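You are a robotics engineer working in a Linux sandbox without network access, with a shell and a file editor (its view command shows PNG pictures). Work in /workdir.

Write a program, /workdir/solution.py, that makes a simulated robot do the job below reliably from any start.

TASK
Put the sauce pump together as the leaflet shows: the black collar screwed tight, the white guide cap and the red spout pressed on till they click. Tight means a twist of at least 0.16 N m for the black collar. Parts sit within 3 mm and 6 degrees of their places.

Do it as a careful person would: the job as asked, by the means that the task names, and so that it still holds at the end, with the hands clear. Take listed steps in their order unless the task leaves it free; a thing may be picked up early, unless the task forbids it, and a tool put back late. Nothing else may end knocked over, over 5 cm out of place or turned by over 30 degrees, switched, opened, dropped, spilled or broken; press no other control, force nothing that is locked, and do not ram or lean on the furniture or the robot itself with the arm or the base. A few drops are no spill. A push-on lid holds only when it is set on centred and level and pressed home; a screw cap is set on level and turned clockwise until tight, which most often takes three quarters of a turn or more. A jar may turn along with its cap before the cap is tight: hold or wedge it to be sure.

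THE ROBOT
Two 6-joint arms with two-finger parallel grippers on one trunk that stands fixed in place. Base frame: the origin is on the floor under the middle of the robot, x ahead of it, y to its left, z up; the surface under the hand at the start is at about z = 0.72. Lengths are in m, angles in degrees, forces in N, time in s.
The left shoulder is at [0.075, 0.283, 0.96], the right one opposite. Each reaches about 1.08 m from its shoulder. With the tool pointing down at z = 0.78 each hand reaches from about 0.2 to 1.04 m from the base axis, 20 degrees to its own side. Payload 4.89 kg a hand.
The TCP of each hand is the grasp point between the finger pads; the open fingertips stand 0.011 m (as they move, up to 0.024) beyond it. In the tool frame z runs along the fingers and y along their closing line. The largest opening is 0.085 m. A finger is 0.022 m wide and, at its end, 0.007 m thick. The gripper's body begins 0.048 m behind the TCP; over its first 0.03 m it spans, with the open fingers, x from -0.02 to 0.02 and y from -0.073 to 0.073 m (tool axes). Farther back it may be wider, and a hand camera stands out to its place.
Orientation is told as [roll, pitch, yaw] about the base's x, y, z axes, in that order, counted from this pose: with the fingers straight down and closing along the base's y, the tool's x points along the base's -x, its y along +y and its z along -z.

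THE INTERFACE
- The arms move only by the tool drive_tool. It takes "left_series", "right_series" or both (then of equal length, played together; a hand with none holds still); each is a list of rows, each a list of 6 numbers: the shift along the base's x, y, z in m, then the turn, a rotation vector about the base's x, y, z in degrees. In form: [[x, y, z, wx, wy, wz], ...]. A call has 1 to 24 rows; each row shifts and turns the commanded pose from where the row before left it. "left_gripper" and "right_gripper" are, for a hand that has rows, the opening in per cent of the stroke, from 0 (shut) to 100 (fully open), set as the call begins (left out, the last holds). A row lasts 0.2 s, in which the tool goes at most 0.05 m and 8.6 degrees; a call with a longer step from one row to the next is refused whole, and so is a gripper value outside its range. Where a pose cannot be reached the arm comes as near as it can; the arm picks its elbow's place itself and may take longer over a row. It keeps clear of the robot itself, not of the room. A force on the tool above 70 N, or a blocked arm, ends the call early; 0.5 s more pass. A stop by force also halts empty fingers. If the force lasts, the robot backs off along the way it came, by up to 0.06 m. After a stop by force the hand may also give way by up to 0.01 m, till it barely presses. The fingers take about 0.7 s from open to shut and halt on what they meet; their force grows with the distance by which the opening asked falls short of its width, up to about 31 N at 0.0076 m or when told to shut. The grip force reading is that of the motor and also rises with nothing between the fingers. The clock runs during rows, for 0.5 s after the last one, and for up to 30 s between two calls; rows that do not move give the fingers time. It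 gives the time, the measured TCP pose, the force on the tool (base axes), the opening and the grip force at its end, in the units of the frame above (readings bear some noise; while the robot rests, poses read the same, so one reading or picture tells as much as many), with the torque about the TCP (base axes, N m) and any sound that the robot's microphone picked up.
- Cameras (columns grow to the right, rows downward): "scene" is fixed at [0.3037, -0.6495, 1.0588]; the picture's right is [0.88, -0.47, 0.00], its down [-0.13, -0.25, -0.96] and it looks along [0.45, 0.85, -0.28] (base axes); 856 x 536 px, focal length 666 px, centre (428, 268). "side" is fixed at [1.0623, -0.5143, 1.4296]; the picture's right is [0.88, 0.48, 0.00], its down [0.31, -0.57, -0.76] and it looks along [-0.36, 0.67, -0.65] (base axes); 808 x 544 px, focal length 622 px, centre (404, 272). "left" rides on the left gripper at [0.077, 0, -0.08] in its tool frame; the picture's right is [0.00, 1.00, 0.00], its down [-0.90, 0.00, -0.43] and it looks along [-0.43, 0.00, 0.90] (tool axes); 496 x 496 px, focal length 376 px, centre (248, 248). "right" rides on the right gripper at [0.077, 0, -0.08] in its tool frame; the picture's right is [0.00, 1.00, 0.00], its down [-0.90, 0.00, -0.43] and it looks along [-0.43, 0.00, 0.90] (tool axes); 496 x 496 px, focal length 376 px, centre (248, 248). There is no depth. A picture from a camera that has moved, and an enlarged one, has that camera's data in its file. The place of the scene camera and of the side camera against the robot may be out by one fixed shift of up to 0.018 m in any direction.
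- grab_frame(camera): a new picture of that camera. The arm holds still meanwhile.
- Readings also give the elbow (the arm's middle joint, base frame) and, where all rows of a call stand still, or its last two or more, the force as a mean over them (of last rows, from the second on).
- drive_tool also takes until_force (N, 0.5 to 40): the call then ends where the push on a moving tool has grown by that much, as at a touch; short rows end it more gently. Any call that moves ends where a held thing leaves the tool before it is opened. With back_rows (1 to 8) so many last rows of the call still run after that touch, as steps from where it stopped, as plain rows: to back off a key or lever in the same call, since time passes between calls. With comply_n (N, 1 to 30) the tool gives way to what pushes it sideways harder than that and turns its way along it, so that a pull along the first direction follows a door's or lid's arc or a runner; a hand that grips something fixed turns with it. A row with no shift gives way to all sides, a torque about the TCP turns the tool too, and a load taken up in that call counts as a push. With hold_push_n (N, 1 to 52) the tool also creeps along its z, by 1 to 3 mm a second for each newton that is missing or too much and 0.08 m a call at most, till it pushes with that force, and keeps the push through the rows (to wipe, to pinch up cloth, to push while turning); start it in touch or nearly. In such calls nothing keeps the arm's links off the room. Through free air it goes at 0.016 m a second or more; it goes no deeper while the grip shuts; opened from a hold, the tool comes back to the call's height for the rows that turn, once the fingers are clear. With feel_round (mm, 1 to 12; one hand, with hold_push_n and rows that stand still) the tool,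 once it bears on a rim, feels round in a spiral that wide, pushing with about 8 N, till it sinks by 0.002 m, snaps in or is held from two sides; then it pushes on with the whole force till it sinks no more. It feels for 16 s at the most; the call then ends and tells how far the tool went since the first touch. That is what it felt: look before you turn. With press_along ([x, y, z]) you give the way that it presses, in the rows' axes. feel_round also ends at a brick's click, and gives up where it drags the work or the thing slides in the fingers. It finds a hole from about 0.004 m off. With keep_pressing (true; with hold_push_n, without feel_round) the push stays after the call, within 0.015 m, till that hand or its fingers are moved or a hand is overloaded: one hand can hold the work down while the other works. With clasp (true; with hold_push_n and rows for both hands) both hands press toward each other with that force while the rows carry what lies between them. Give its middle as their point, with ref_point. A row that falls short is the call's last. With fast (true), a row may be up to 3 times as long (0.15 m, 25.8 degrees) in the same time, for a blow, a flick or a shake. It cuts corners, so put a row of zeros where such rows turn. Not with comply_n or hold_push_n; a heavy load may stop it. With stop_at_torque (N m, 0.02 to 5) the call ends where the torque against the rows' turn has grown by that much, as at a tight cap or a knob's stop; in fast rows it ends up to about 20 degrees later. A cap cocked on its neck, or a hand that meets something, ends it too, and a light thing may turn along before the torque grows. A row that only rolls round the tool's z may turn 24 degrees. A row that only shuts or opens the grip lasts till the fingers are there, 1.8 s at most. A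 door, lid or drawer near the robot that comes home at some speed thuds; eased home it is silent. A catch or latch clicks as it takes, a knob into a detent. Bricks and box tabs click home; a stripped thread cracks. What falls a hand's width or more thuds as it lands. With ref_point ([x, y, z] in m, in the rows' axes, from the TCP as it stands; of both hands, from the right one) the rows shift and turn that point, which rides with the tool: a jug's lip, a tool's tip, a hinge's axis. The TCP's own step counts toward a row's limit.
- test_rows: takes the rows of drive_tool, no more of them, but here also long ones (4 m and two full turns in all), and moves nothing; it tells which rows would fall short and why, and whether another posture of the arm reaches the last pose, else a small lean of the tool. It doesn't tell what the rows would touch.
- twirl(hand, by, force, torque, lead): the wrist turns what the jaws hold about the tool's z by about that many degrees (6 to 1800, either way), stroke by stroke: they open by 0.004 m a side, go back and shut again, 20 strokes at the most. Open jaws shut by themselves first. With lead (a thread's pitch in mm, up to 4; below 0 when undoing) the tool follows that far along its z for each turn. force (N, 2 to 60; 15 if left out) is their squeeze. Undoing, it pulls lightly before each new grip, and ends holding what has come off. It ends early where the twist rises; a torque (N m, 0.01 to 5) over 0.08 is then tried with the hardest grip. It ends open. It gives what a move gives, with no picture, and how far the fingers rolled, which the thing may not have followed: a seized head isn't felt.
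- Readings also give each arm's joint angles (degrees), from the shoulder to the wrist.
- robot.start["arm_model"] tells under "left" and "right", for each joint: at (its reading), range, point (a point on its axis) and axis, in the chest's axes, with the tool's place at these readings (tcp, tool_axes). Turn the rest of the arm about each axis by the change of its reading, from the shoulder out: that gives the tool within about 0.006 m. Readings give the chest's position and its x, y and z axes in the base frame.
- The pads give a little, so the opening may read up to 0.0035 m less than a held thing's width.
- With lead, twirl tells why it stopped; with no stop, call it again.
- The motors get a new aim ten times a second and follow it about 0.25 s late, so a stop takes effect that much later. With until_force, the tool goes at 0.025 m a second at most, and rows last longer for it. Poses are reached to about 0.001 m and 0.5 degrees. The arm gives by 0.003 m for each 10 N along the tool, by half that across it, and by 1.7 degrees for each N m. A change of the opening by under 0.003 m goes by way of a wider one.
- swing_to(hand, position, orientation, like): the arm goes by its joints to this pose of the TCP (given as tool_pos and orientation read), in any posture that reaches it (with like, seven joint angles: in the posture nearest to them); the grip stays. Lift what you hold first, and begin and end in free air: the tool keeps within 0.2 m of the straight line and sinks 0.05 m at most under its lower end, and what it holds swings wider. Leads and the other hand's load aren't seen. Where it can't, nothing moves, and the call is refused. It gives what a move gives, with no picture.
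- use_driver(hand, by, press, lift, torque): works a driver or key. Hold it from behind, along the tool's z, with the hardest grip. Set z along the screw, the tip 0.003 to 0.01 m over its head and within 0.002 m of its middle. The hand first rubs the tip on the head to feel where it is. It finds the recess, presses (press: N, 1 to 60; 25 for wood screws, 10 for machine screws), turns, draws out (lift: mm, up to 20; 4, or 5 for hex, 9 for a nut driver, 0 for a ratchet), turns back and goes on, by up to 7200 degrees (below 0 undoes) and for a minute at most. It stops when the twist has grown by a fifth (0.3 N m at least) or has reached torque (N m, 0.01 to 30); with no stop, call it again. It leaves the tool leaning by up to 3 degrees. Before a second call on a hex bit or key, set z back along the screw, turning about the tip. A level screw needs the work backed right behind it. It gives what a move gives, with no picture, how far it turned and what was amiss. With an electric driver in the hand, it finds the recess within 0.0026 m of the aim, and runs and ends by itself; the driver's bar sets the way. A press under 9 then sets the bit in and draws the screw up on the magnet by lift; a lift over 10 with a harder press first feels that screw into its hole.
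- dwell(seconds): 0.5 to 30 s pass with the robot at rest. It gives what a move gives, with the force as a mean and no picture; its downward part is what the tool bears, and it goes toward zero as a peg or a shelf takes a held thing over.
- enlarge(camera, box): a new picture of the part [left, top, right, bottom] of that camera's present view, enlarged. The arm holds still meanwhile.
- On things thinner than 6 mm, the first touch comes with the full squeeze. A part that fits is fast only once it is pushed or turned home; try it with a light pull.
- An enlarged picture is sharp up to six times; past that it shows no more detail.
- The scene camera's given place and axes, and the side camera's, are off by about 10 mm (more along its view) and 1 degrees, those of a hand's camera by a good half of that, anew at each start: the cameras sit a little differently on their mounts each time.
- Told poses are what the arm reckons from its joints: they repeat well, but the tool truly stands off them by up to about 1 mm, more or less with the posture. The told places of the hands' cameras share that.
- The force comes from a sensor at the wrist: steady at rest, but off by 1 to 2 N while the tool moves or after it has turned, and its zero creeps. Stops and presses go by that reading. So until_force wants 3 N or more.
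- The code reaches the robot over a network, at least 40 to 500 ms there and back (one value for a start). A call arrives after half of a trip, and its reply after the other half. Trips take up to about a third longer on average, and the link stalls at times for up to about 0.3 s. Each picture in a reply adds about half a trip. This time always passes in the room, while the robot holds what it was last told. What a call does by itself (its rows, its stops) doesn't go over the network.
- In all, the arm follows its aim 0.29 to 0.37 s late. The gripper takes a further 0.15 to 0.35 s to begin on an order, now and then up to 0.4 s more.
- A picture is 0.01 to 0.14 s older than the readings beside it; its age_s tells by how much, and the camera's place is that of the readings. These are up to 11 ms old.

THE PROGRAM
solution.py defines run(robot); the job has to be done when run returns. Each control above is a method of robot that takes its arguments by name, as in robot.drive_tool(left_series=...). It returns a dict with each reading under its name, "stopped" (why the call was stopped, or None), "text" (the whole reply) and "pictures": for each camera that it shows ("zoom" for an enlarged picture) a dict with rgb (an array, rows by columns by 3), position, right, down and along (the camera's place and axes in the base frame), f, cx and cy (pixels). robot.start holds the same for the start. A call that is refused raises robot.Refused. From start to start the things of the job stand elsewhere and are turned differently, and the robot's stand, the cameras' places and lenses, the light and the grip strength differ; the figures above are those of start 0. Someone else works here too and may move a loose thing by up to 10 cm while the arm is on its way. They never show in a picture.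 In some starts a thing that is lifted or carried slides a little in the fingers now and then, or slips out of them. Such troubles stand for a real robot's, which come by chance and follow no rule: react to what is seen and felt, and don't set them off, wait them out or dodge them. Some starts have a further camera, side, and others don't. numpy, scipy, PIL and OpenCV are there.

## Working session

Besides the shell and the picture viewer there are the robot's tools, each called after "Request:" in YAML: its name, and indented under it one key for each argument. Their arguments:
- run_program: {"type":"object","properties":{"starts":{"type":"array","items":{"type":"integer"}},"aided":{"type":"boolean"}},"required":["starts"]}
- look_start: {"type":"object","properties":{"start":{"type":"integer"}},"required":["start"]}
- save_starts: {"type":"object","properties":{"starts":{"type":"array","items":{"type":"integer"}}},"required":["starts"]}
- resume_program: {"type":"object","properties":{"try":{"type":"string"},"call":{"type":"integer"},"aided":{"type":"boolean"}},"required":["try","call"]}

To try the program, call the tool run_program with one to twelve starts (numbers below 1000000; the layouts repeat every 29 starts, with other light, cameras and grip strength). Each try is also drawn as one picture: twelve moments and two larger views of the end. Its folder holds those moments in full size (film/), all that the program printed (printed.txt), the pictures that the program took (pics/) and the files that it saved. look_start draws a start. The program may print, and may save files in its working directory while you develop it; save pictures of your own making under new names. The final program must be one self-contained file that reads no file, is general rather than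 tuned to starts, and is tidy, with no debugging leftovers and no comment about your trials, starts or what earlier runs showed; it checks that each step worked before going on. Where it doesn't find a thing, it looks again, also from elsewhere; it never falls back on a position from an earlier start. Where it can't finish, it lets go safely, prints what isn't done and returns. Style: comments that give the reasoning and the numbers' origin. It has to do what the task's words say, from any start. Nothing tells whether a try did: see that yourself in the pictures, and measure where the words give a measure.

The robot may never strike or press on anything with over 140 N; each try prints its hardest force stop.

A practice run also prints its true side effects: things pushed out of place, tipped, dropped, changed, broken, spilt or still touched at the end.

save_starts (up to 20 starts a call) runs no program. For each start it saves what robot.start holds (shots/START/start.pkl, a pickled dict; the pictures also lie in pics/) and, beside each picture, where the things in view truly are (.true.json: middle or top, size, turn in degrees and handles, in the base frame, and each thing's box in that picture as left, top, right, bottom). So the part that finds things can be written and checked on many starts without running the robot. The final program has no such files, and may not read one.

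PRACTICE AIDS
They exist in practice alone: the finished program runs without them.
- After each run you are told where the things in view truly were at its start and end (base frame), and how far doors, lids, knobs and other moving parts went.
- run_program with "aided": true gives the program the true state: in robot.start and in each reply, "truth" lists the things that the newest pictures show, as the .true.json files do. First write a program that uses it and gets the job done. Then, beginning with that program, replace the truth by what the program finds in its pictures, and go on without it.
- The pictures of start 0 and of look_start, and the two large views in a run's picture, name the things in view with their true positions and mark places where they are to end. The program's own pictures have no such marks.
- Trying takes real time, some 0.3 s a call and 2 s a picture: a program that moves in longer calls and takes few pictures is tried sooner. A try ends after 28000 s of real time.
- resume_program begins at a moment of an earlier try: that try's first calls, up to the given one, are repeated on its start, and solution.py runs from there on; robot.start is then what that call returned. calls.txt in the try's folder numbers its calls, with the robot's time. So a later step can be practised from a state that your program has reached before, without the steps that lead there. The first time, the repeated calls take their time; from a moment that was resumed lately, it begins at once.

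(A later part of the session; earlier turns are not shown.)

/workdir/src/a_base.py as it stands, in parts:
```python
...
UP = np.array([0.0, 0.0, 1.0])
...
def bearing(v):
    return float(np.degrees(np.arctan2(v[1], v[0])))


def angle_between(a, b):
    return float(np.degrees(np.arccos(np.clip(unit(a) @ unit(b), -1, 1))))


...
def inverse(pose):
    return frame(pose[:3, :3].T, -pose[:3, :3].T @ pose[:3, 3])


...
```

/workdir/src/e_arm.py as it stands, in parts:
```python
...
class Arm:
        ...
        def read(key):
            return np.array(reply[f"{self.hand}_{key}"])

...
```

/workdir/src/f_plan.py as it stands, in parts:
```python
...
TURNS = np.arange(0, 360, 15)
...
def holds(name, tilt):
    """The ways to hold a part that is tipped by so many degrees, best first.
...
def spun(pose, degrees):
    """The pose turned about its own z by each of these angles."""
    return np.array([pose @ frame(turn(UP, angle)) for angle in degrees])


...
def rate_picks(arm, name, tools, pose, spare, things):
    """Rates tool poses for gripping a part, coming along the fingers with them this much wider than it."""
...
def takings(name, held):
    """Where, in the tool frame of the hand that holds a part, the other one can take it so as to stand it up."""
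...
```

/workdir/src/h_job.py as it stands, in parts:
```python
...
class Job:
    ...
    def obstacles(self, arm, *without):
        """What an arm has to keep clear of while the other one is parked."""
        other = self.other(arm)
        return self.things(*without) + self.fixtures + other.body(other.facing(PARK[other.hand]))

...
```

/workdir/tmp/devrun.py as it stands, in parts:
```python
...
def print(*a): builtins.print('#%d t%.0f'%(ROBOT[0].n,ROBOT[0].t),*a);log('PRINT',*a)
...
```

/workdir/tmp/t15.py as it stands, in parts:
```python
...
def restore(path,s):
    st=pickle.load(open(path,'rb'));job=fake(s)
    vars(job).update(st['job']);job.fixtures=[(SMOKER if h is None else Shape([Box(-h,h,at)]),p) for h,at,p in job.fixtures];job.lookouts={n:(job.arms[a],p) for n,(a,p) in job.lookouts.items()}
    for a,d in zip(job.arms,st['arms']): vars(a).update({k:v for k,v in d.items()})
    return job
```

Request:
run_program:
  starts: [36,38,40,45,47,59,63,64,66,68,71,73]
  aided: true

```text
start 36: the program ran to its end; ended at 1286 s after 425 calls; force stops 0; side effects: none; picture: runs/034_start36/film.png
truly, at the start (base frame, m): sauce pot middle [0.777, 0.076, 0.772], turned -142.0 degrees; square pot lid middle [0.879, 0.298, 0.742], turned 103.0 degrees; pump barrel middle [0.989, 0.015, 0.783], turned -42.0 degrees; drip cup middle [1.009, 0.222, 0.743], turned 105.0 degrees; valve ball middle [0.447, -0.025, 0.728], turned 120.0 degrees; return spring middle [0.686, 0.199, 0.762], turned -124.0 degrees; blue piston middle [0.583, 0.031, 0.769], turned -75.0 degrees; yellow portion ring middle [0.866, -0.066, 0.727], turned -89.0 degrees; black collar middle [0.423, -0.085, 0.734], turned -160.0 degrees; white guide cap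 middle [0.767, -0.288, 0.726], turned -145.0 degrees; red spout middle [0.718, -0.137, 0.741], turned -144.0 degrees; pump parts board middle [0.612, -0.095, 0.734], turned -135.0 degrees
truly, at the end (base frame, m): sauce pot middle [0.777, 0.076, 0.772], turned -142.0 degrees; square pot lid middle [0.802, 0.045, 0.831], turned 128.0 degrees; pump barrel middle [0.801, 0.044, 0.807], turned -94.0 degrees; drip cup middle [1.009, 0.222, 0.743], turned 105.0 degrees; valve ball middle [0.801, 0.044, 0.758], turned -157.0 degrees; return spring middle [0.801, 0.045, 0.794], turned -167.0 degrees; blue piston middle [0.802, 0.045, 0.878], turned -112.0 degrees; yellow portion ring middle [0.856, -0.068, 0.731], turned -109.0 degrees; black collar middle [0.802, 0.045, 0.844], turned 179.0 degrees; white guide cap middle [0.801, 0.044, 0.869], turned -152.0 degrees; red spout middle [0.718, -0.137, 0.741], turned -144.0 degrees
#214 t588 ring: the ring slipped out of the fingers
#244 t666 ring: no hand can get at the ring
#274 t761 ring: no hand can get at the ring
#304 t859 ring: no hand can get at the ring
#334 t963 ring: no hand can get at the ring
#364 t1070 ring: no hand can get at the ring
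#394 t1165 ring: no hand can get at the ring
#424 t1260 ring: no hand can get at the ring
#425 t1286 Not fitted: ring, cup, spout

start 38: the program ran to its end; ended at 684 s after 255 calls; force stops 0; side effects: none; picture: runs/034_start38/film.png
truly, at the start (base frame, m): sauce pot middle [0.857, 0.06, 0.772], turned -135.0 degrees; square pot lid middle [0.871, 0.304, 0.742], turned 41.0 degrees; pump barrel middle [0.719, 0.201, 0.783], turned -121.0 degrees; drip cup middle [1.078, 0.266, 0.743], turned -57.0 degrees; valve ball middle [0.66, 0.053, 0.736], turned 101.0 degrees; return spring middle [0.871, -0.125, 0.762], turned 116.0 degrees; blue piston middle [0.503, -0.17, 0.761], turned 108.0 degrees; yellow portion ring middle [0.706, 0.063, 0.727], turned -117.0 degrees; black collar middle [0.554, -0.109, 0.737], turned -79.0 degrees; white guide cap middle [0.621, 0.162, 0.726], turned 27.0 degrees; red spout middle [0.773, -0.187, 0.738], turned -74.0 degrees; pump parts board middle [0.647, -0.06, 0.734], turned -135.0 degrees; sauce board middle [0.576, -0.138, 0.614], turned -135.0 degrees
truly, at the end (base frame, m): sauce pot middle [0.82, 0.077, 0.772], turned -135.0 degrees; square pot lid middle [0.849, 0.048, 0.831], turned 45.0 degrees; pump barrel middle [0.849, 0.048, 0.807], turned -159.0 degrees; drip cup middle [0.772, 0.126, 0.745], turned -122.0 degrees; valve ball middle [0.849, 0.048, 0.758], turned 91.0 degrees; return spring middle [0.849, 0.047, 0.794], turned 132.0 degrees; blue piston middle [0.849, 0.048, 0.878], turned 108.0 degrees; yellow portion ring middle [0.849, 0.048, 0.882], turned -143.0 degrees; black collar middle [0.849, 0.048, 0.844], turned -88.0 degrees; white guide cap middle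 [0.849, 0.048, 0.869], turned 72.0 degrees; red spout middle [0.814, 0.083, 0.921], turned -135.0 degrees
truly, parts that move: take-away box right back ear turns from 90 (shut) to 0 (open) degrees: 0 at the start, 0 to 0 on the way, 0 at the end; take-away box right lid wing turns from 90 (shut) to 0 (open) degrees: 0 at the start, 0 to 0 on the way, 0 at the end; take-away box right side turns from 90 (shut) to 0 (open) degrees: 0 at the start, 0 to 0 on the way, 0 at the end; take-away box right front ear turns from 90 (shut) to 0 (open) degrees: -0 at the start, -0 to -0 on the way, -0 at the end
#255 t684 The pump is put together.

start 40: the program ran to its end; ended at 946 s after 319 calls; force stops 0; side effects: none; picture: runs/034_start40/film.png
truly, at the start (base frame, m): sauce pot middle [0.858, 0.182, 0.772], turned -98.0 degrees; square pot lid middle [0.664, 0.482, 0.742], turned -69.0 degrees; pump barrel middle [0.72, 0.311, 0.791], turned 115.0 degrees; drip cup middle [0.793, 0.454, 0.743], turned -105.0 degrees; valve ball middle [0.664, 0.144, 0.728], turned -114.0 degrees; return spring middle [0.889, -0.186, 0.77], turned -114.0 degrees; blue piston middle [0.794, -0.082, 0.769], turned -138.0 degrees; yellow portion ring middle [0.948, -0.136, 0.727], turned -108.0 degrees; black collar middle [0.726, -0.028, 0.737], turned -96.0 degrees; white guide cap middle [0.797, -0.241, 0.726], turned 140.0 degrees; red spout middle [0.659, -0.26, 0.733], turned -94.0 degrees; pump parts board middle [0.75, -0.085, 0.734], turned -90.0 degrees; pot lid board middle [0.75, 0.395, 0.736], turned -90.0 degrees
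truly, at the end (base frame, m): sauce pot middle [0.858, 0.182, 0.772], turned -98.0 degrees; square pot lid middle [0.898, 0.176, 0.831], turned -97.0 degrees; pump barrel middle [0.898, 0.177, 0.807], turned 68.0 degrees; drip cup middle [0.789, 0.191, 0.745], turned -98.0 degrees; valve ball middle [0.898, 0.177, 0.758], turned -100.0 degrees; return spring middle [0.898, 0.178, 0.794], turned -131.0 degrees; blue piston middle [0.899, 0.177, 0.878], turned -106.0 degrees; yellow portion ring middle [0.899, 0.177, 0.882], turned -66.0 degrees; black collar middle [0.898, 0.176, 0.844], turned -52.0 degrees; white guide cap middle [0.898, 0.177, 0.869], turned -174.0 degrees; red spout middle [0.85, 0.184, 0.921], turned -98.0 degrees
#130 t451 spring: the spring slipped out of the fingers
#319 t946 The pump is put together.

start 45: the program ran to its end; ended at 886 s after 339 calls; force stops 0; side effects: none; picture: runs/034_start45/film.png
truly, at the start (base frame, m): sauce pot middle [0.821, 0.054, 0.772], turned 47.0 degrees; square pot lid middle [0.959, 0.308, 0.742], turned 100.0 degrees; pump barrel middle [0.671, 0.276, 0.783], turned -80.0 degrees; drip cup middle [0.994, 0.135, 0.741], turned -114.0 degrees; valve ball middle [0.709, -0.023, 0.728], turned 5.0 degrees; return spring middle [0.801, -0.087, 0.762], turned -32.0 degrees; blue piston middle [0.569, -0.18, 0.769], turned -94.0 degrees; yellow portion ring middle [0.464, 0.083, 0.727], turned 44.0 degrees; black collar middle [0.464, -0.163, 0.729], turned 111.0 degrees; white guide cap middle [0.576, -0.031, 0.734], turned 143.0 degrees; red spout middle [0.623, 0.174, 0.733], turned -180.0 degrees; pump parts board middle [0.576, -0.06, 0.734], turned -135.0 degrees
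truly, at the end (base frame, m): sauce pot middle [0.819, 0.053, 0.772], turned 44.0 degrees; square pot lid middle [0.792, 0.082, 0.831], turned 44.0 degrees; pump barrel middle [0.792, 0.081, 0.807], turned -71.0 degrees; drip cup middle [0.867, 0.002, 0.745], turned 55.0 degrees; return spring middle [0.792, 0.081, 0.794], turned -28.0 degrees; blue piston middle [0.792, 0.081, 0.878], turned -103.0 degrees; yellow portion ring middle [0.792, 0.081, 0.882], turned -8.0 degrees; black collar middle [0.792, 0.082, 0.844], turned 165.0 degrees; white guide cap middle [0.792, 0.081, 0.869], turned 156.0 degrees; red spout middle [0.826, 0.046, 0.921], turned 44.0 degrees
truly, parts that move: take-away box right front ear turns from 90 (shut) to 0 (open) degrees: -0 at the start, -0 to -0 on the way, -0 at the end; take-away box right side turns from 90 (shut) to 0 (open) degrees: 0 at the start, 0 to 0 on the way, 0 at the end; take-away box right back ear turns from 90 (shut) to 0 (open) degrees: 0 at the start, 0 to 0 on the way, 0 at the end; take-away box right lid wing turns from 90 (shut) to 0 (open) degrees: 0 at the start, 0 to 0 on the way, 0 at the end
#151 t447 piston: the piston slipped out of the fingers
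#190 t544 piston: the piston does not show in the fingers
#339 t886 The pump is put together.

start 47: the program ran to its end; ended at 669 s after 256 calls; force stops 0; side effects: none; picture: runs/034_start47/film.png
truly, at the start (base frame, m): sauce pot middle [0.752, 0.115, 0.772], turned -161.0 degrees; square pot lid middle [0.814, 0.368, 0.742], turned -20.0 degrees; pump barrel middle [1.078, 0.191, 0.783], turned 141.0 degrees; drip cup middle [0.943, 0.153, 0.741], turned -66.0 degrees; valve ball middle [0.687, -0.135, 0.728], turned -59.0 degrees; return spring middle [0.54, 0.168, 0.762], turned 156.0 degrees; blue piston middle [0.409, 0.078, 0.761], turned 94.0 degrees; yellow portion ring middle [0.601, -0.124, 0.735], turned -142.0 degrees; black collar middle [0.62, 0.243, 0.729], turned 82.0 degrees; white guide cap middle [0.389, -0.081, 0.726], turned -70.0 degrees; red spout middle [0.517, -0.195, 0.733], turned 60.0 degrees; pump parts board middle [0.541, -0.025, 0.734], turned -135.0 degrees; pot lid board middle [0.88, 0.315, 0.736], turned -135.0 degrees
truly, at the end (base frame, m): sauce pot middle [0.752, 0.115, 0.772], turned -162.0 degrees; square pot lid middle [0.764, 0.077, 0.831], turned -71.0 degrees; pump barrel middle [0.765, 0.078, 0.807], turned -170.0 degrees; drip cup middle [0.729, 0.181, 0.745], turned -110.0 degrees; valve ball middle [0.765, 0.078, 0.758], turned 138.0 degrees; return spring middle [0.766, 0.077, 0.794], turned -148.0 degrees; blue piston middle [0.765, 0.078, 0.878], turned 48.0 degrees; yellow portion ring middle [0.765, 0.078, 0.882], turned -128.0 degrees; black collar middle [0.764, 0.077, 0.844], turned 31.0 degrees; white guide cap middle [0.765, 0.078, 0.869], turned -2.0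 degrees; red spout middle [0.75, 0.124, 0.921], turned -162.0 degrees
#256 t669 The pump is put together.

start 59: the program ran to its end; ended at 1313 s after 502 calls; force stops 0; side effects: pump spacer is still touched; picture: runs/034_start59/film.png
truly, at the start (base frame, m): sauce pot middle [0.794, 0.052, 0.772], turned -129.0 degrees; square pot lid middle [0.859, 0.356, 0.742], turned 140.0 degrees; pump barrel middle [0.996, 0.114, 0.783], turned -145.0 degrees; drip cup middle [0.991, 0.252, 0.743], turned 140.0 degrees; valve ball middle [0.472, 0.027, 0.736], turned -32.0 degrees; return spring middle [0.493, -0.018, 0.77], turned 38.0 degrees; blue piston middle [0.721, -0.122, 0.769], turned -152.0 degrees; yellow portion ring middle [0.647, 0.019, 0.727], turned -25.0 degrees; black collar middle [0.355, -0.05, 0.734], turned 80.0 degrees; white guide cap middle [0.559, -0.074, 0.734], turned 1.0 degrees; red spout middle [0.59, 0.133, 0.733], turned -131.0 degrees; pump parts board middle [0.541, -0.095, 0.734], turned -135.0 degrees; pot lid board middle [0.88, 0.244, 0.736], turned -135.0 degrees
truly, at the end (base frame, m): sauce pot middle [0.794, 0.052, 0.772], turned -129.0 degrees; square pot lid middle [0.825, 0.026, 0.831], turned 142.0 degrees; pump barrel middle [0.825, 0.026, 0.807], turned -152.0 degrees; drip cup middle [0.991, 0.252, 0.743], turned 140.0 degrees; valve ball middle [0.825, 0.026, 0.758], turned -106.0 degrees; return spring middle [0.825, 0.026, 0.794], turned 11.0 degrees; blue piston middle [0.825, 0.026, 0.878], turned -137.0 degrees; yellow portion ring middle [0.885, 0.201, 1.104], turned -177.0 degrees; black collar middle [0.825, 0.026, 0.844], turned 59.0 degrees; white guide cap middle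 [0.825, 0.026, 0.869], turned -27.0 degrees; red spout middle [0.59, 0.133, 0.733], turned -131.0 degrees; pot lid board middle [0.88, 0.244, 0.736], turned -135.0 degrees; leaflet middle [1.029, -0.054, 0.853], turned -136.0 degrees
#208 t561 ring: the left hand cannot put the ring down
#228 t608 ring: the left hand cannot put the ring down
#250 t662 ring: the left hand cannot put the ring down
#270 t714 ring: the left hand cannot put the ring down
#292 t768 ring: the left hand cannot put the ring down
#312 t822 ring: the left hand cannot put the ring down
#334 t879 ring: the left hand cannot put the ring down
#354 t933 ring: the left hand cannot put the ring down
#354 t933 leaving: the left hand cannot put the ring down
#376 t990 leaving: the left hand cannot put the ring down
#396 t1044 leaving: the left hand cannot put the ring down
#418 t1099 leaving: the left hand cannot put the ring down
#438 t1150 leaving: the left hand cannot put the ring down
#460 t1204 leaving: the left hand cannot put the ring down
#480 t1256 leaving: the left hand cannot put the ring down
#502 t1312 leaving: the left hand cannot put the ring down
#502 t1312 Not fitted: ring (still in a hand), cup, spout

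start 63: the program ran to its end; ended at 724 s after 256 calls; force stops 0; side effects: none; picture: runs/034_start63/film.png
truly, at the start (base frame, m): sauce pot middle [0.8, 0.073, 0.772], turned -47.0 degrees; square pot lid middle [0.896, 0.404, 0.742], turned 164.0 degrees; pump barrel middle [1.025, 0.188, 0.783], turned -139.0 degrees; drip cup middle [0.778, 0.31, 0.743], turned -86.0 degrees; valve ball middle [0.55, -0.017, 0.736], turned -17.0 degrees; return spring middle [0.677, 0.117, 0.762], turned 88.0 degrees; blue piston middle [0.572, -0.156, 0.769], turned -21.0 degrees; yellow portion ring middle [0.73, 0.176, 0.727], turned 58.0 degrees; black collar middle [0.471, -0.179, 0.729], turned -84.0 degrees; white guide cap middle [0.538, 0.073, 0.734], turned -116.0 degrees; red spout middle [0.703, -0.136, 0.733], turned -18.0 degrees; pump parts board middle [0.541, -0.025, 0.734], turned -135.0 degrees; pot lid board middle [0.88, 0.315, 0.736], turned -135.0 degrees
truly, at the end (base frame, m): sauce pot middle [0.8, 0.074, 0.772], turned -47.0 degrees; square pot lid middle [0.829, 0.101, 0.831], turned 134.0 degrees; pump barrel middle [0.83, 0.101, 0.807], turned -171.0 degrees; drip cup middle [0.749, 0.026, 0.745], turned -119.0 degrees; valve ball middle [0.83, 0.101, 0.758], turned 29.0 degrees; return spring middle [0.829, 0.102, 0.794], turned 114.0 degrees; blue piston middle [0.83, 0.102, 0.878], turned 27.0 degrees; yellow portion ring middle [0.83, 0.101, 0.882], turned 50.0 degrees; black collar middle [0.829, 0.101, 0.844], turned -81.0 degrees; white guide cap middle [0.83, 0.101, 0.869], turned -153.0 degrees; red spout middle [0.794, 0.069, 0.921], turned -47.0 degrees
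#256 t724 The pump is put together.

start 64: the program ran to its end; ended at 628 s after 254 calls; force stops 0; side effects: none; picture: runs/034_start64/film.png
truly, at the start (base frame, m): sauce pot middle [0.721, 0.142, 0.772], turned -135.0 degrees; square pot lid middle [0.815, 0.408, 0.742], turned -133.0 degrees; pump barrel middle [0.996, 0.134, 0.783], turned 57.0 degrees; drip cup middle [0.859, 0.257, 0.743], turned -110.0 degrees; valve ball middle [0.373, 0.059, 0.728], turned -172.0 degrees; return spring middle [0.557, 0.202, 0.762], turned -101.0 degrees; blue piston middle [0.863, 0.071, 0.761], turned 45.0 degrees; yellow portion ring middle [0.643, 0.268, 0.727], turned -4.0 degrees; black collar middle [0.498, -0.008, 0.737], turned 132.0 degrees; white guide cap middle [0.389, -0.113, 0.726], turned 146.0 degrees; red spout middle [0.669, -0.024, 0.74], turned 134.0 degrees; pot lid board middle [0.882, 0.31, 0.736], turned -138.0 degrees; pump parts board middle [0.541, -0.025, 0.734], turned -135.0 degrees
truly, at the end (base frame, m): sauce pot middle [0.721, 0.142, 0.772], turned -135.0 degrees; square pot lid middle [0.749, 0.113, 0.831], turned -135.0 degrees; pump barrel middle [0.749, 0.113, 0.807], turned 7.0 degrees; drip cup middle [0.672, 0.191, 0.745], turned -115.0 degrees; valve ball middle [0.749, 0.113, 0.758], turned -126.0 degrees; return spring middle [0.749, 0.113, 0.794], turned -149.0 degrees; blue piston middle [0.749, 0.113, 0.878], turned 75.0 degrees; yellow portion ring middle [0.749, 0.113, 0.882], turned 17.0 degrees; black collar middle [0.749, 0.113, 0.844], turned 122.0 degrees; white guide cap middle [0.749, 0.113, 0.869], turned -154.0 degrees; red spout middle [0.715, 0.147, 0.921], turned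 -135.0 degrees
#254 t628 The pump is put together.

start 66: the program ran to its end; ended at 779 s after 296 calls; force stops 0; side effects: none; picture: runs/034_start66/film.png
truly, at the start (base frame, m): sauce pot middle [0.764, 0.193, 0.772], turned -95.0 degrees; square pot lid middle [0.723, 0.352, 0.742], turned -91.0 degrees; pump barrel middle [0.893, 0.486, 0.791], turned -10.0 degrees; drip cup middle [0.819, 0.48, 0.743], turned -34.0 degrees; valve ball middle [0.633, 0.014, 0.736], turned -159.0 degrees; return spring middle [0.812, -0.084, 0.77], turned 107.0 degrees; blue piston middle [0.895, -0.03, 0.769], turned 113.0 degrees; yellow portion ring middle [0.645, -0.264, 0.727], turned 22.0 degrees; black collar middle [0.719, -0.084, 0.737], turned -12.0 degrees; white guide cap middle [0.592, -0.148, 0.733], turned 135.0 degrees; red spout middle [0.854, -0.212, 0.733], turned 122.0 degrees; pump parts board middle [0.747, -0.084, 0.734], turned -89.0 degrees; pot lid board middle [0.75, 0.395, 0.736], turned -90.0 degrees; sauce board middle [0.755, -0.19, 0.614], turned -90.0 degrees; take-away box right side middle [0.642, 0.252, 0.611], turned to 0.0 degrees (shut 90.0, open 0.0)
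truly, at the end (base frame, m): sauce pot middle [0.764, 0.193, 0.772], turned -96.0 degrees; square pot lid middle [0.804, 0.189, 0.831], turned -95.0 degrees; pump barrel middle [0.804, 0.189, 0.807], turned -50.0 degrees; drip cup middle [0.695, 0.2, 0.745], turned -15.0 degrees; valve ball middle [0.804, 0.189, 0.758], turned -160.0 degrees; return spring middle [0.804, 0.189, 0.794], turned 141.0 degrees; blue piston middle [0.803, 0.189, 0.878], turned 88.0 degrees; yellow portion ring middle [0.803, 0.189, 0.882], turned 86.0 degrees; black collar middle [0.804, 0.189, 0.844], turned -16.0 degrees; white guide cap middle [0.804, 0.189, 0.869], turned 153.0 degrees; red spout middle [0.754, 0.194, 0.921], turned -96.0 degrees
truly, parts that move: take-away box right side turns from 90 (shut) to 0 (open) degrees: 0 at the start, 0 to 0 on the way, 0 at the end; take-away box right back ear turns from 90 (shut) to 0 (open) degrees: 0 at the start, 0 to 0 on the way, 0 at the end; take-away box right lid wing turns from 90 (shut) to 0 (open) degrees: 0 at the start, 0 to 0 on the way, 0 at the end
#171 t485 cap: the cap slipped out of the fingers
#296 t779 The pump is put together.

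start 68: the program ran to its end; ended at 823 s after 315 calls; force stops 0; side effects: none; picture: runs/034_start68/film.png
truly, at the start (base frame, m): sauce pot middle [0.708, 0.156, 0.772], turned 145.0 degrees; square pot lid middle [0.96, 0.322, 0.742], turned -133.0 degrees; pump barrel middle [0.905, 0.42, 0.791], turned -69.0 degrees; drip cup middle [1.072, 0.208, 0.735], turned 74.0 degrees; valve ball middle [0.482, 0.115, 0.736], turned 54.0 degrees; return spring middle [0.585, -0.006, 0.77], turned 59.0 degrees; blue piston middle [0.91, 0.088, 0.761], turned -4.0 degrees; yellow portion ring middle [0.464, -0.167, 0.727], turned -78.0 degrees; black collar middle [0.537, 0.045, 0.737], turned 90.0 degrees; white guide cap middle [0.337, -0.005, 0.726], turned -48.0 degrees; red spout middle [0.721, -0.118, 0.733], turned 132.0 degrees; pot lid board middle [0.88, 0.315, 0.736], turned -135.0 degrees; pump parts board middle [0.541, -0.025, 0.734], turned -135.0 degrees
truly, at the end (base frame, m): sauce pot middle [0.708, 0.156, 0.772], turned 144.0 degrees; square pot lid middle [0.685, 0.124, 0.831], turned -125.0 degrees; pump barrel middle [0.685, 0.124, 0.807], turned -129.0 degrees; drip cup middle [0.749, 0.212, 0.745], turned 33.0 degrees; valve ball middle [0.685, 0.124, 0.758], turned 32.0 degrees; return spring middle [0.684, 0.123, 0.794], turned 90.0 degrees; blue piston middle [0.684, 0.124, 0.878], turned 37.0 degrees; yellow portion ring middle [0.684, 0.124, 0.882], turned -37.0 degrees; black collar middle [0.685, 0.124, 0.844], turned 85.0 degrees; white guide cap middle [0.685, 0.124, 0.869], turned 18.0 degrees; red spout middle [0.714, 0.163, 0.921], turned 143.0 degrees
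#38 t112 lid: the lid slipped out of the fingers
#228 t619 ring: the ring slipped out of the fingers
#315 t823 The pump is put together.

start 71: the program ran to its end; ended at 764 s after 288 calls; force stops 0; side effects: none; picture: runs/034_start71/film.png
truly, at the start (base frame, m): sauce pot middle [0.727, 0.169, 0.772], turned -85.0 degrees; square pot lid middle [0.738, 0.38, 0.742], turned -76.0 degrees; pump barrel middle [0.804, 0.577, 0.739], turned -169.0 degrees; drip cup middle [0.913, 0.292, 0.742], turned -166.0 degrees; valve ball middle [0.673, -0.1, 0.736], turned -32.0 degrees; return spring middle [0.613, 0.054, 0.762], turned -9.0 degrees; blue piston middle [0.643, -0.246, 0.761], turned 145.0 degrees; yellow portion ring middle [0.778, -0.015, 0.735], turned 18.0 degrees; black collar middle [0.71, 0.009, 0.737], turned -167.0 degrees; white guide cap middle [1.021, -0.211, 0.726], turned -158.0 degrees; red spout middle [0.768, -0.235, 0.738], turned 47.0 degrees; pump parts board middle [0.75, -0.085, 0.734], turned -90.0 degrees
truly, at the end (base frame, m): sauce pot middle [0.726, 0.17, 0.772], turned -87.0 degrees; square pot lid middle [0.766, 0.172, 0.831], turned -87.0 degrees; pump barrel middle [0.766, 0.172, 0.807], turned -94.0 degrees; drip cup middle [0.656, 0.167, 0.745], turned -120.0 degrees; valve ball middle [0.766, 0.172, 0.758], turned 98.0 degrees; return spring middle [0.766, 0.173, 0.794], turned 13.0 degrees; blue piston middle [0.766, 0.173, 0.878], turned -150.0 degrees; yellow portion ring middle [0.766, 0.173, 0.882], turned 33.0 degrees; black collar middle [0.766, 0.172, 0.844], turned -151.0 degrees; white guide cap middle [0.766, 0.172, 0.869], turned -143.0 degrees; red spout middle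 [0.717, 0.171, 0.921], turned -88.0 degrees
truly, parts that move: take-away box right front ear turns from 90 (shut) to 0 (open) degrees: -0 at the start, -0 to -0 on the way, -0 at the end; take-away box right side turns from 90 (shut) to 0 (open) degrees: 0 at the start, 0 to 0 on the way, 0 at the end; take-away box right back ear turns from 90 (shut) to 0 (open) degrees: 0 at the start, 0 to 0 on the way, 0 at the end
#50 t138 barrel: the barrel is not where it was expected
#288 t764 The pump is put together.

start 73: the program ran to its end; ended at 672 s after 243 calls; force stops 0; side effects: none; picture: runs/034_start73/film.png
truly, at the start (base frame, m): sauce pot middle [0.747, 0.107, 0.772], turned -133.0 degrees; square pot lid middle [0.902, 0.403, 0.742], turned -22.0 degrees; pump barrel middle [1.032, 0.359, 0.783], turned -57.0 degrees; drip cup middle [0.82, 0.208, 0.74], turned 79.0 degrees; valve ball middle [0.503, -0.055, 0.736], turned -169.0 degrees; return spring middle [0.455, -0.06, 0.77], turned 94.0 degrees; blue piston middle [0.558, -0.041, 0.769], turned -174.0 degrees; yellow portion ring middle [0.59, 0.182, 0.727], turned 109.0 degrees; black collar middle [0.846, -0.037, 0.729], turned 50.0 degrees; white guide cap middle [0.707, 0.287, 0.726], turned 11.0 degrees; red spout middle [0.559, -0.115, 0.741], turned -59.0 degrees; pump parts board middle [0.545, -0.072, 0.734], turned -144.0 degrees; pot lid board middle [0.916, 0.279, 0.736], turned -135.0 degrees; take-away box right side middle [0.738, 0.254, 0.611], turned to 0.0 degrees (shut 90.0, open 0.0)
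truly, at the end (base frame, m): sauce pot middle [0.747, 0.107, 0.772], turned -133.0 degrees; square pot lid middle [0.776, 0.08, 0.831], turned -42.0 degrees; pump barrel middle [0.777, 0.08, 0.807], turned -129.0 degrees; drip cup middle [0.696, 0.155, 0.745], turned 70.0 degrees; valve ball middle [0.777, 0.08, 0.758], turned 158.0 degrees; return spring middle [0.776, 0.079, 0.794], turned 164.0 degrees; blue piston middle [0.777, 0.079, 0.878], turned 172.0 degrees; yellow portion ring middle [0.777, 0.08, 0.882], turned 74.0 degrees; black collar middle [0.776, 0.08, 0.844], turned 35.0 degrees; white guide cap middle [0.777, 0.08, 0.869], turned -37.0 degrees; red spout middle [0.741, 0.113, 0.921], turned -133.0 degrees
truly, parts that move: take-away box right side turns from 90 (shut) to 0 (open) degrees: 0 at the start, 0 to 0 on the way, 0 at the end
#243 t672 The pump is put together.
```

```bash
cd /workdir; grep -n "DONE cap" -A45 runs/034_start36/log.txt | cut -c1-260 | grep -v "drive . [0-9]* {'.*gripper': 100" | head -60
```

```text
221:#202 t561 DONE cap
225-#207 t572 FIT f051 inspect ring share 0.57 moved [-0.8  0.4 -0.2 -0.7  0.6  0. ] at [865.4 -66.6 720.5] ERR [-0.4 -0.5  0.5] tilt 2 true 0 0.7s
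226-#207 t572 FIT f052 inspect ring share 0.57 moved [-0. -0. -0. -0.  0. -0.] at [865.4 -66.6 720.5] ERR [-0.4 -0.5  0.4] tilt 2 true 0 0.6s
227-#207 t572 FIT f053 inspect ring share 0.57 moved [-0.  -0.2 -0.  -0.   0.   0. ] at [865.5 -66.7 720. ] ERR [-0.5 -0.7 -0. ] tilt 0 true 0 0.5s
228-#207 t572 PLAN ring ('right', 'cost 2.7 lean 15', 0.04, True) 0.9s
229-#208 t577     drive r 6 {'right_gripper': 47.1} [0.8706, -0.0815, 0.8063] F [-1.3, -4.1, 7.4] T [0.04, -0.13, 0.03] o 0.0404 
230-#209 t577 FIT f054 pick ring share 0.89 moved [-0.2 -0.1  0.  -0.  -0.  -0. ] at [865.4 -66.7 720. ] ERR [-0.6 -0.7 -0. ] tilt 0 true 0 0.4s
231-#210 t579     drive r 1  [0.8693, -0.0772, 0.7926] F [-1.4, -4.2, 7.6] T [0.04, -0.16, 0.04] o 0.0404 
232-#211 t582     drive r 10 {'until_force': 5} [0.8652, -0.067, 0.7485] F [0.2, 0.1, -0.1] T [-0.01, 0.04, -0.01] o 0.0404 
233-#212 t584     drive r 1 {'right_gripper': 18.8} [0.8651, -0.0671, 0.7483] F [0.0, 0.1, 0.2] T [-0.02, 0.01, -0.01] o 0.024 
234-#213 t585     drive r 3  [0.8655, -0.0672, 0.7681] F [0.5, -0.2, -0.8] T [0.05, 0.1, 0.0] o 0.024 
235-#214 t588     drive r 9  [0.8382, -0.0104, 0.9482] F [0.9, -0.5, -1.0] T [0.04, 0.12, 0.0] o 0.016 {'stopped': 'stopped in row 7 (right hand): the held thing left the tool; the commanded pose is now the measured one'}
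236-#214 t588 PRINT ring: the ring slipped out of the fingers
237-#215 t589     drive r 1 {'right_gripper': 28.2} [0.8383, -0.0113, 0.9497] F [0.2, -0.1, 0.3] T [0.0, 0.03, 0.0] o 0.024 
238-#216 t590     drive r 4  [0.8385, -0.0103, 0.9994] F [-0.1, 0.4, -0.9] T [-0.03, 0.02, 0.0] o 0.024 
243-#225 t611     drive r 24  [0.4501, -0.4067, 1.1093] F [1.9, 3.1, -5.7] T [-0.27, 0.19, -0.14] o 0.0852 
244-#226 t613     drive r 4  [0.4201, -0.4204, 1.0997] F [1.3, 2.8, -3.7] T [-0.24, 0.13, -0.11] o 0.0852 
251-#237 t635 SURVEY 11s {'parts board': [0, 0, 0], 'lid board': [0, 1, 0], 'pot': [1, 1, 0], 'lid': [0, 1, 0], 'barrel': [1, 2, -1], 'collar': [0, 1, 0], 'ball': [1, 2, 0], 'spring': [1, 1, -1], 'piston': [0, 1, 0], 'cap': [1, 2, -1], 'ring': [-3, 2, 5], 'cup
252-#238 t651     drive l 22  [0.4196, 0.4193, 1.0987] F [0.0, -1.9, -0.5] T [0.3, 0.03, -0.03] o 0.0852 
254-#240 t656 FIT f055 check ring share 0.25 moved [ 5.1  1.  -3.4  0.2 -0.1  0. ] at [807.2  46.7 871.6] ERR [-48.8 114.6 147.6] tilt 0 true 90 0.5s
255-#240 t656 FIT f056 check ring share 0.28 moved [  4.9  -4.1  -7.9  -5.7 -17.6  -0.3] at [807.   41.5 875.1] ERR [-51.2 110.2 150.8] tilt 19 true 90 0.7s
256-#240 t656 CHECK ring False
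259-#244 t666 FIT f057 inspect ring share 0.65 moved [  1.6  -5.5  -4.6  -0.5  -1.4 -28.5] at [861.3 -70.4 731. ] ERR [-1.4 -0.1  0. ] tilt 90 true 90 0.7s
260-#244 t666 FIT f058 inspect ring share 0.63 moved [-0.  -0.  -0.9 -0.  -0.  -0. ] at [861.3 -70.4 731. ] ERR [-1.4 -0.1  0. ] tilt 90 true 90 0.5s
261-#244 t666 PLAN ring None 10.1s
262-#244 t666 PRINT ring: no hand can get at the ring
264-#246 t691     drive r 12  [0.8318, -0.0616, 1.0] F [1.3, 5.0, -10.2] T [-0.24, -0.28, -0.34] o 0.0852 
```

```bash
cd /workdir; grep -n "DONE cap" -A32 runs/034_start59/log.txt | cut -c1-260 | head -60; ls runs/034_start59/state* runs/034_start36/state*
```

```text
216:#196 t538 DONE cap
217-#197 t542     drive l 10 {'left_gripper': 100.0} [0.6549, -0.0005, 0.82] F [0.9, -0.4, 1.0] T [0.03, 0.06, 0.02] o 0.0852 
218-#199 t546     drive l 9 {'left_gripper': 100.0} [0.6256, 0.0193, 0.8196] F [1.5, 0.0, 1.1] T [0.02, 0.25, -0.03] o 0.0852 
219-#200 t546 FIT f050 inspect ring share 0.87 moved [-0.2 -0.3  0.1  0.1  0.2 -0. ] at [647.3  19.3 720. ] ERR [0.3 0.3 0. ] tilt 0 true 0 0.7s
220-#200 t546 FIT f051 inspect ring share 0.77 moved [-0. -0.  0.  0.  0. -0.] at [647.3  19.3 720. ] ERR [0.3 0.3 0. ] tilt 0 true 0 0.5s
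221-#200 t546 PLAN ring ('left', 'cost 2.1 lean 0', 0.04, True) 1.1s
222-#201 t550     drive l 2 {'left_gripper': 47.1} [0.6474, 0.0197, 0.806] F [0.7, 0.8, 0.8] T [-0.12, 0.11, 0.01] o 0.04 
223-#202 t550 FIT f052 pick ring share 0.87 moved [-0.  -0.  -0.2 -0.   0.  -0. ] at [647.3  19.3 719.8] ERR [ 0.3  0.3 -0.2] tilt 0 true 0 0.3s
224-#203 t552     drive l 1  [0.6478, 0.0197, 0.7914] F [0.7, 0.7, 0.9] T [-0.09, 0.1, 0.0] o 0.04 
225-#204 t554     drive l 10 {'until_force': 5} [0.6476, 0.0197, 0.7459] F [0.3, 0.1, -0.1] T [0.0, 0.05, 0.0] o 0.04 
226-#205 t556     drive l 1 {'left_gripper': 18.8} [0.6477, 0.0197, 0.7459] F [0.2, 0.1, -0.3] T [-0.02, 0.04, 0.0] o 0.0232 
227-#206 t558     drive l 3  [0.6473, 0.0195, 0.7663] F [0.4, 0.3, -0.1] T [-0.04, 0.06, -0.02] o 0.0232 
228-#207 t561     drive l 12  [0.8244, 0.0268, 1.0016] F [0.7, 1.1, -0.1] T [-0.14, 0.12, 0.04] o 0.0228 
229-#208 t561 FIT f053 measure_load ring share 0.79 moved [-0.5  0.   7.   0.4  0.6  0. ] at [824.2  26.5 982.5] ERR [ 0.3 -0.5 -0.5] tilt 1 true 1 0.5s
230-#208 t561 PRINT ring: the left hand cannot put the ring down
231-#209 t567     drive l 16  [0.4905, 0.3876, 1.1202] F [1.8, 2.7, 1.5] T [-0.31, 0.26, 0.16] o 0.0228 
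232-#211 t570     drive l 9  [0.6305, 0.1868, 1.1001] F [1.1, 2.5, 1.2] T [-0.31, 0.19, 0.08] o 0.0228 
233-#213 t573     drive l 10  [0.7704, 0.4478, 1.1001] F [0.9, 2.6, 0.9] T [-0.32, 0.14, 0.12] o 0.0228 
234-#215 t578     drive l 19  [0.9109, 0.4874, 1.0799] F [-1.2, -0.2, -1.0] T [0.03, -0.22, -0.04] o 0.0228 
235-#217 t583     drive l 24  [0.9128, 0.3198, 1.0799] F [2.1, 3.5, 1.5] T [-0.37, 0.45, -0.23] o 0.0228 
236-#218 t588     drive l 20  [0.891, 0.1873, 1.0793] F [3.0, 6.3, 2.5] T [-0.6, 0.63, -0.39] o 0.0228 
237-#220 t594     drive l 22  [0.4201, 0.4197, 1.0997] F [1.8, 2.4, 0.8] T [-0.29, 0.3, 0.07] o 0.0224 
238-#221 t597     drive r 14 {'right_gripper': 100.0} [0.3706, 0.0279, 1.12] F [-0.3, -1.1, 0.4] T [0.16, -0.08, -0.03] o 0.0852 
239-#223 t600     drive r 9 {'right_gripper': 100.0} [0.4712, -0.1928, 1.1003] F [-0.6, -0.2, 0.1] T [0.04, -0.1, -0.01] o 0.0852 
240-#225 t603     drive r 10 {'right_gripper': 100.0} [0.751, -0.1527, 1.1006] F [-0.4, 0.0, 0.9] T [0.0, -0.05, -0.02] o 0.0852 
241-#227 t608     drive r 22 {'right_gripper': 100.0} [0.6714, -0.0536, 1.1013] F [-1.7, 0.8, 3.0] T [-0.21, -0.29, -0.19] o 0.0852 
242-#228 t608 SURVEY 5s {'parts board': [0, 0, 0], 'lid board': [0, 1, 0], 'pot': [0, 0, 0], 'lid': [0, 1, 0], 'barrel': [0, 1, -1], 'collar': [0, 1, 0], 'ball': [0, 1, 0], 'spring': [0, 1, -1], 'piston': [0, 1, 0], 'cap': [0, 1, -1], 'ring': None, 'cup': [0, 
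243-#228 t608 PRINT ring: the left hand cannot put the ring down
244-#229 t620     drive r 24 {'right_gripper': 100.0} [0.4192, -0.0377, 1.119] F [-0.1, -0.3, 0.9] T [0.07, -0.08, -0.05] o 0.0852 
245-#230 t622     drive r 3 {'right_gripper': 100.0} [0.4032, -0.0403, 1.1207] F [-0.2, -0.3, 0.6] T [0.06, -0.05, -0.03] o 0.0852 
246-#232 t625     drive r 9 {'right_gripper': 100.0} [0.5033, -0.2607, 1.1005] F [-0.3, -0.4, 0.2] T [0.06, -0.06, -0.01] o 0.0852 
247-#234 t628     drive r 10 {'right_gripper': 100.0} [0.7838, -0.22, 1.1003] F [-0.5, -0.2, 0.1] T [0.03, -0.06, -0.01] o 0.0852 
248-#236 t633     drive r 22 {'right_gripper': 100.0} [0.7025, -0.1207, 1.1007] F [-1.7, 1.0, 3.3] T [-0.23, -0.28, -0.17] o 0.0852 
runs/034_start36/state_ball115.pkl
runs/034_start36/state_barrel46.pkl
runs/034_start36/state_cap178.pkl
runs/034_start36/state_collar84.pkl
runs/034_start36/state_lid25.pkl
runs/034_start36/state_piston157.pkl
runs/034_start36/state_ring202.pkl
runs/034_start36/state_ring237.pkl
runs/034_start36/state_ring267.pkl
runs/034_start36/state_ring297.pkl
runs/034_start36/state_ring327.pkl
runs/034_start36/state_ring357.pkl
runs/034_start36/state_ring387.pkl
runs/034_start36/state_ring417.pkl
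runs/034_start36/state_spring135.pkl
runs/034_start59/state_ball113.pkl
runs/034_start59/state_barrel46.pkl
runs/034_start59/state_cap175.pkl
runs/034_start59/state_collar83.pkl
runs/034_start59/state_lid25.pkl
runs/034_start59/state_piston155.pkl
runs/034_start59/state_ring196.pkl
runs/034_start59/state_ring228.pkl
runs/034_start59/state_ring250.pkl
runs/034_start59/state_ring270.pkl
runs/034_start59/state_ring292.pkl
runs/034_start59/state_ring312.pkl
runs/034_start59/state_ring334.pkl
runs/034_start59/state_ring354.pkl
runs/034_start59/state_spring133.pkl
```

View /workdir/runs/034_start36/film.png

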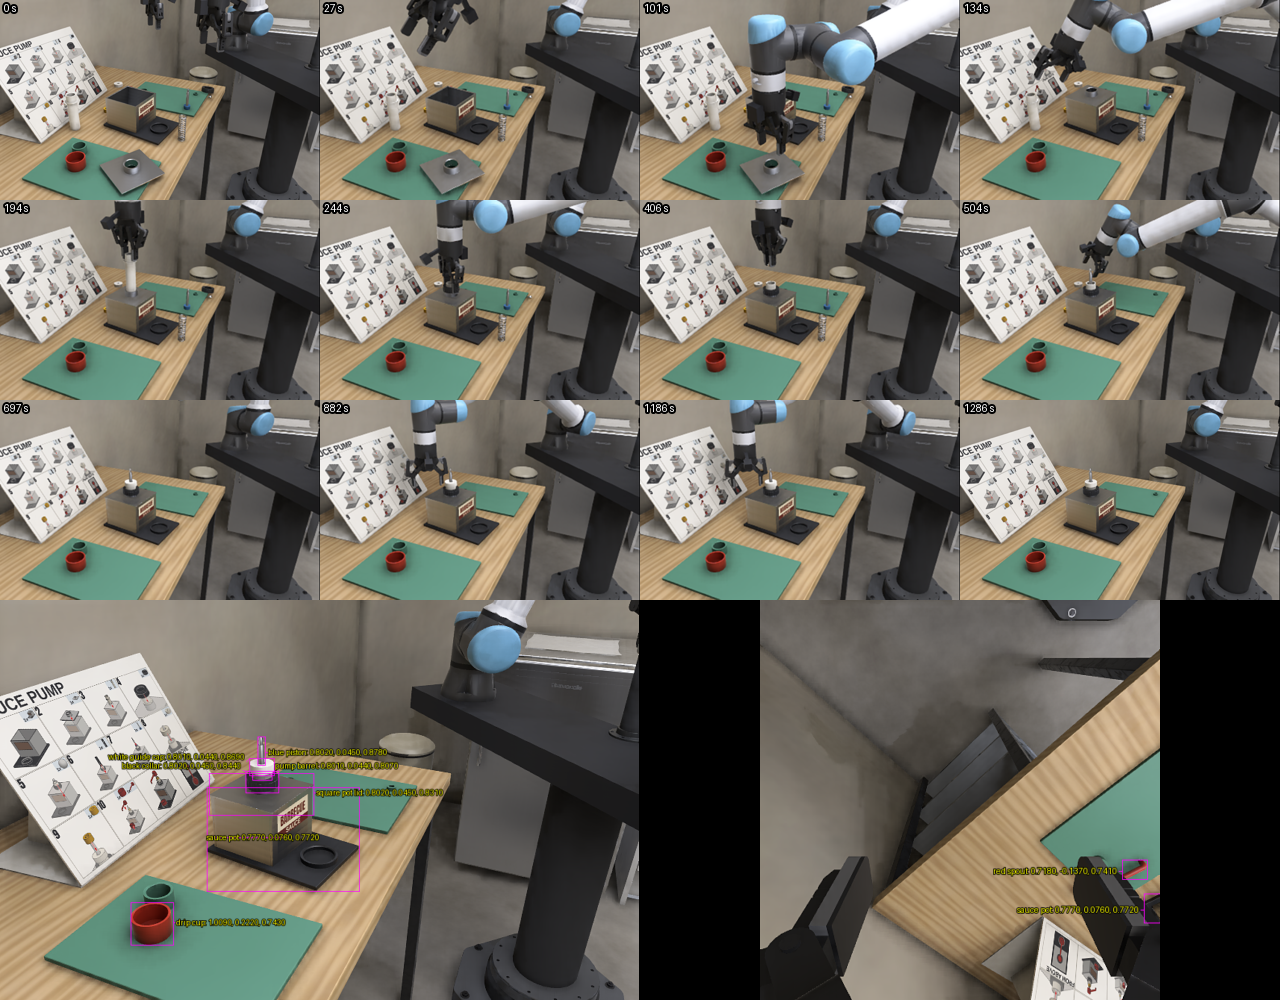

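```bash
cd /workdir; cat tmp/t15.py; cat tmp/tp.py; cat tmp/t40.py
```

```text
import sys
sys.argv=sys.argv[:1]
exec(open('tmp/tp.py').read())
def restore(path,s):
    st=pickle.load(open(path,'rb'));job=fake(s)
    vars(job).update(st['job']);job.fixtures=[(SMOKER if h is None else Shape([Box(-h,h,at)]),p) for h,at,p in job.fixtures];job.lookouts={n:(job.arms[a],p) for n,(a,p) in job.lookouts.items()}
    for a,d in zip(job.arms,st['arms']): vars(a).update({k:v for k,v in d.items()})
    return job
exec(open('tmp/dev.py').read())
class R: pass
def fake(s):
    r=R();r.start=pickle.load(open(f'/workdir/shots/{s}/start.pkl','rb'))
    job=Job(r);D=load(s);V=views(D,s,'survey')[:9];job.search=Search([V[0::2],V[1::2]]);job.table=job.search.table
    job.poses=pickle.load(open(f'data/p{s}.pkl','rb'));job.out=[]
    for n,tr in D['truth'].items():
        if NAMES.get(n)=='ball': job.poses['ball']=frame(origin=np.array(tr['centre'])-UP*.008)
        elif NAMES.get(n) in SHAPES and tr['tilt']==0: job.poses[NAMES[n]]=truth_pose(tr)
        elif NAMES.get(n) in SHAPES and tr['tilt']<45:
            n=NAMES[n];best=None;c=np.array(tr['centre'])
            for a in range(0,360,15):
                Rm=turn(heading(a),tr['tilt'])@turn(UP,tr['yaw']-(90 if n=='spout' else 0));p=frame(Rm,c-Rm@SHAPES[n].middle)
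                g=clearance(np.c_[apply(p,SHAPES[n].corners),np.zeros(len(SHAPES[n].corners))],[(SHAPES[b],job.poses[b]) for b in('parts board','lid board','pot')])
                if best is None or g>best[0]: best=(g,p)
            job.poses[n]=best[1]
    for arm in job.arms:
        def follow(poses,opening=None,arm=arm,**k):
            arm.aim=arm.pose=(poses or [arm.pose])[-1];arm.heard+='snap';arm.joints=arm.kinematics.solve(arm.pose)[0];arm.opening=opening or arm.opening;job.rows+=len(poses)
            if not np.isfinite(arm.joints).all(): job.out.append('UNREACHABLE');arm.joints=arm.kinematics.home
            return False
        def open_to(o,arm=arm): arm.opening=o if arm.opening<o else o+.008
        def look(*a,arm=arm):
            v=R();v.eye=apply(arm.pose,MOUNT[:3,3]);return v
        arm.follow,arm.open_to,arm.look=follow,open_to,look
        arm.twirl=lambda d,arm=arm:(d,True)
    job.fit=lambda name,pose,views,*a:(pose.copy(),1 if views else 0);job.rows=0
    def pick(name,plan,pick=job.pick):
        job.out.append('%s%s%.0f/%.0f '%('' if name==job.cur else name+'>',plan.arm.hand[0],angle_between(-plan.tool[:3,2],job.poses[name][:3,2]),plan.cost));pick(name,plan)
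    job.pick=pick
    def set_down(arm,f=job.set_down):
        n=arm.load;f(arm);p=job.poses[n];job.poses[n]=shifted(p,UP*(level_under(p[None,:3,3],job.things())[0]-apply(p,SHAPES[n].corners)[:,2].min()))
    job.set_down=set_down
    def hand_over(arm,f=job.hand_over):
        t=time.time()
        r=f(arm);job.out.append('%s(%.0fs) '%('HO' if r else 'noHO',time.time()-t));return r
    job.hand_over=hand_over;job.evidence=lambda *a:0
    return job
if __name__=='__main__':
  for s in map(int,sys.argv[1:]):
    job=fake(s);t=time.time()
    P,job.poses=job.poses,{}
    for arm in job.arms:
        for o in OUTLOOKS[arm.hand]:
            try: job.travel(arm,arm.facing(*o))
            except Trouble as e: job.out.append(f'outlook {o} {e}')
    job.poses=P;job.fixtures=[TRUNK,*job.search.room(P['leaflet'])];job.check=lambda n:(job.go_to_lookout(n),True)[1]
    if hasattr(job,'draw_pot_near'):
        job.drag=lambda arm,tool,shift:(job.out.append('DRAG%s '%(shift[:2]*1e3).round()),job.poses.__setitem__('pot',shifted(job.poses['pot'],shift)))
        job.draw_pot_near()
    for n in STEPS:
        job.out.append(n[:4]+':');job.cur=n;st=STEPS[n]
        try:
            job.fit_part(n);continue
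        except Trouble as e:
            job.out.append('FAIL(%s)'%e);pose=job.place(n,st.home)
            for arm in job.arms: arm.load=None;arm.follow([arm.facing(PARK[arm.hand])])
        job.poses[n]=shifted(pose,-UP*(job.height(pose)-st.home));job.fitted.append(n)
    print(s,''.join(job.out),job.rows,'%.0fs'%(time.time()-t),flush=True)
import sys
A=sys.argv[1:];sys.argv=sys.argv[:1]
exec(open('tmp/tp.py').read())
import copy
s=int(A[0]);job=fake(s);job.fixtures=[TRUNK,*job.search.room(job.poses['leaflet'])];P=dict(job.poses);rng=np.random.default_rng(s)
for n in A[1:] or TIPPED:
  for rest in rests(n)[1:]:
    job.poses=dict(P);job.out=[];job.cur=n;job.mishaps[n]=[];job.origins={}
    for arm in job.arms: arm.load=None;arm.follow([arm.facing(PARK[arm.hand])],.085)
    tops=height_map(job.things(n));free=(ndimage.distance_transform_edt(tops==0)*CELL>SHAPES[n].extent+.02)&(ndimage.distance_transform_edt(job.table)*CELL>.06)
    c=CELLS[free];c=c[np.linalg.norm(c-P['pot'][:2,3],axis=1)<.35];c=c[rng.integers(len(c))]
    job.poses[n]=frame(turn(UP,rng.uniform(0,360)),np.r_[c,TABLE])@rest;t=time.time()
    try: job.fetch(n);r='ok'
    except Trouble as e: r='FAIL %s'%e
    print(s,n,round(angle_between(rest[:3,2],UP)),c,''.join(job.out),r,'%.0fs'%(time.time()-t),flush=True)
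```

```bash
cd /workdir; export OMP_NUM_THREADS=1 OPENBLAS_NUM_THREADS=1; cat > tmp/t62.py <<'E'
exec(open('tmp/t15.py').read())
job=restore('runs/034_start36/state_ring267.pkl',7)
name='ring';pose=job.poses[name];print(pose)
spins=TURNS+bearing(pose[2,:3])
for cost,fits,held in holds(name,90):
    for arm in job.arms:
        tools=spun(pose,spins)@inverse(held)
        c,j=rate_picks(arm,name,tools,pose,.008,job.obstacles(arm,name))
        if np.isfinite(c).any():
            k=np.argmin(c);print('%.1f'%cost,arm.hand,'lean',round(angle_between(-held[:3,2],UP)),np.isfinite(c).sum(),'%.1f'%c[k],'tooltilt',round(angle_between(-tools[k][:3,2],UP)),len(takings(name,inverse(tools[k])@pose)))
E
python3 tmp/t62.py; grep -h "PRINT.*slipped\|PRINT.*slid\|PRINT.*does not show" runs/0{1,2,3}*/log.txt | sed 's/.*PRINT //' | sort | uniq -c
```

```text
[[ 0.08 -0.32 -0.94  0.86]
 [-0.03 -0.95  0.32 -0.07]
 [-1.    0.01 -0.08  0.73]
 [ 0.    0.    0.    1.  ]]
7.5 right lean 90 1 0.1 tooltilt 16 0
7.5 right lean 90 1 0.1 tooltilt 16 0
7.5 right lean 90 1 0.1 tooltilt 16 0
7.5 right lean 90 1 0.1 tooltilt 16 0
7.7 right lean 90 1 0.0 tooltilt 16 0
7.7 right lean 90 1 0.0 tooltilt 16 0
7.7 right lean 90 1 0.0 tooltilt 16 0
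7.7 right lean 90 1 0.0 tooltilt 16 0
      1 barrel: the barrel does not show in the fingers
      2 barrel: the barrel slipped out of the fingers
      1 cap: the cap slipped out of the fingers
      2 cup: the cup slipped out of the fingers
      1 leaving: the lid slipped out of the fingers
      4 lid: the lid slipped out of the fingers
      1 piston: the piston does not show in the fingers
      1 piston: the piston slipped out of the fingers
      2 ring: the ring slipped out of the fingers
      1 spout: the spout has slid in the fingers
      2 spout: the spout slipped out of the fingers
      1 spring: the spring slipped out of the fingers
```

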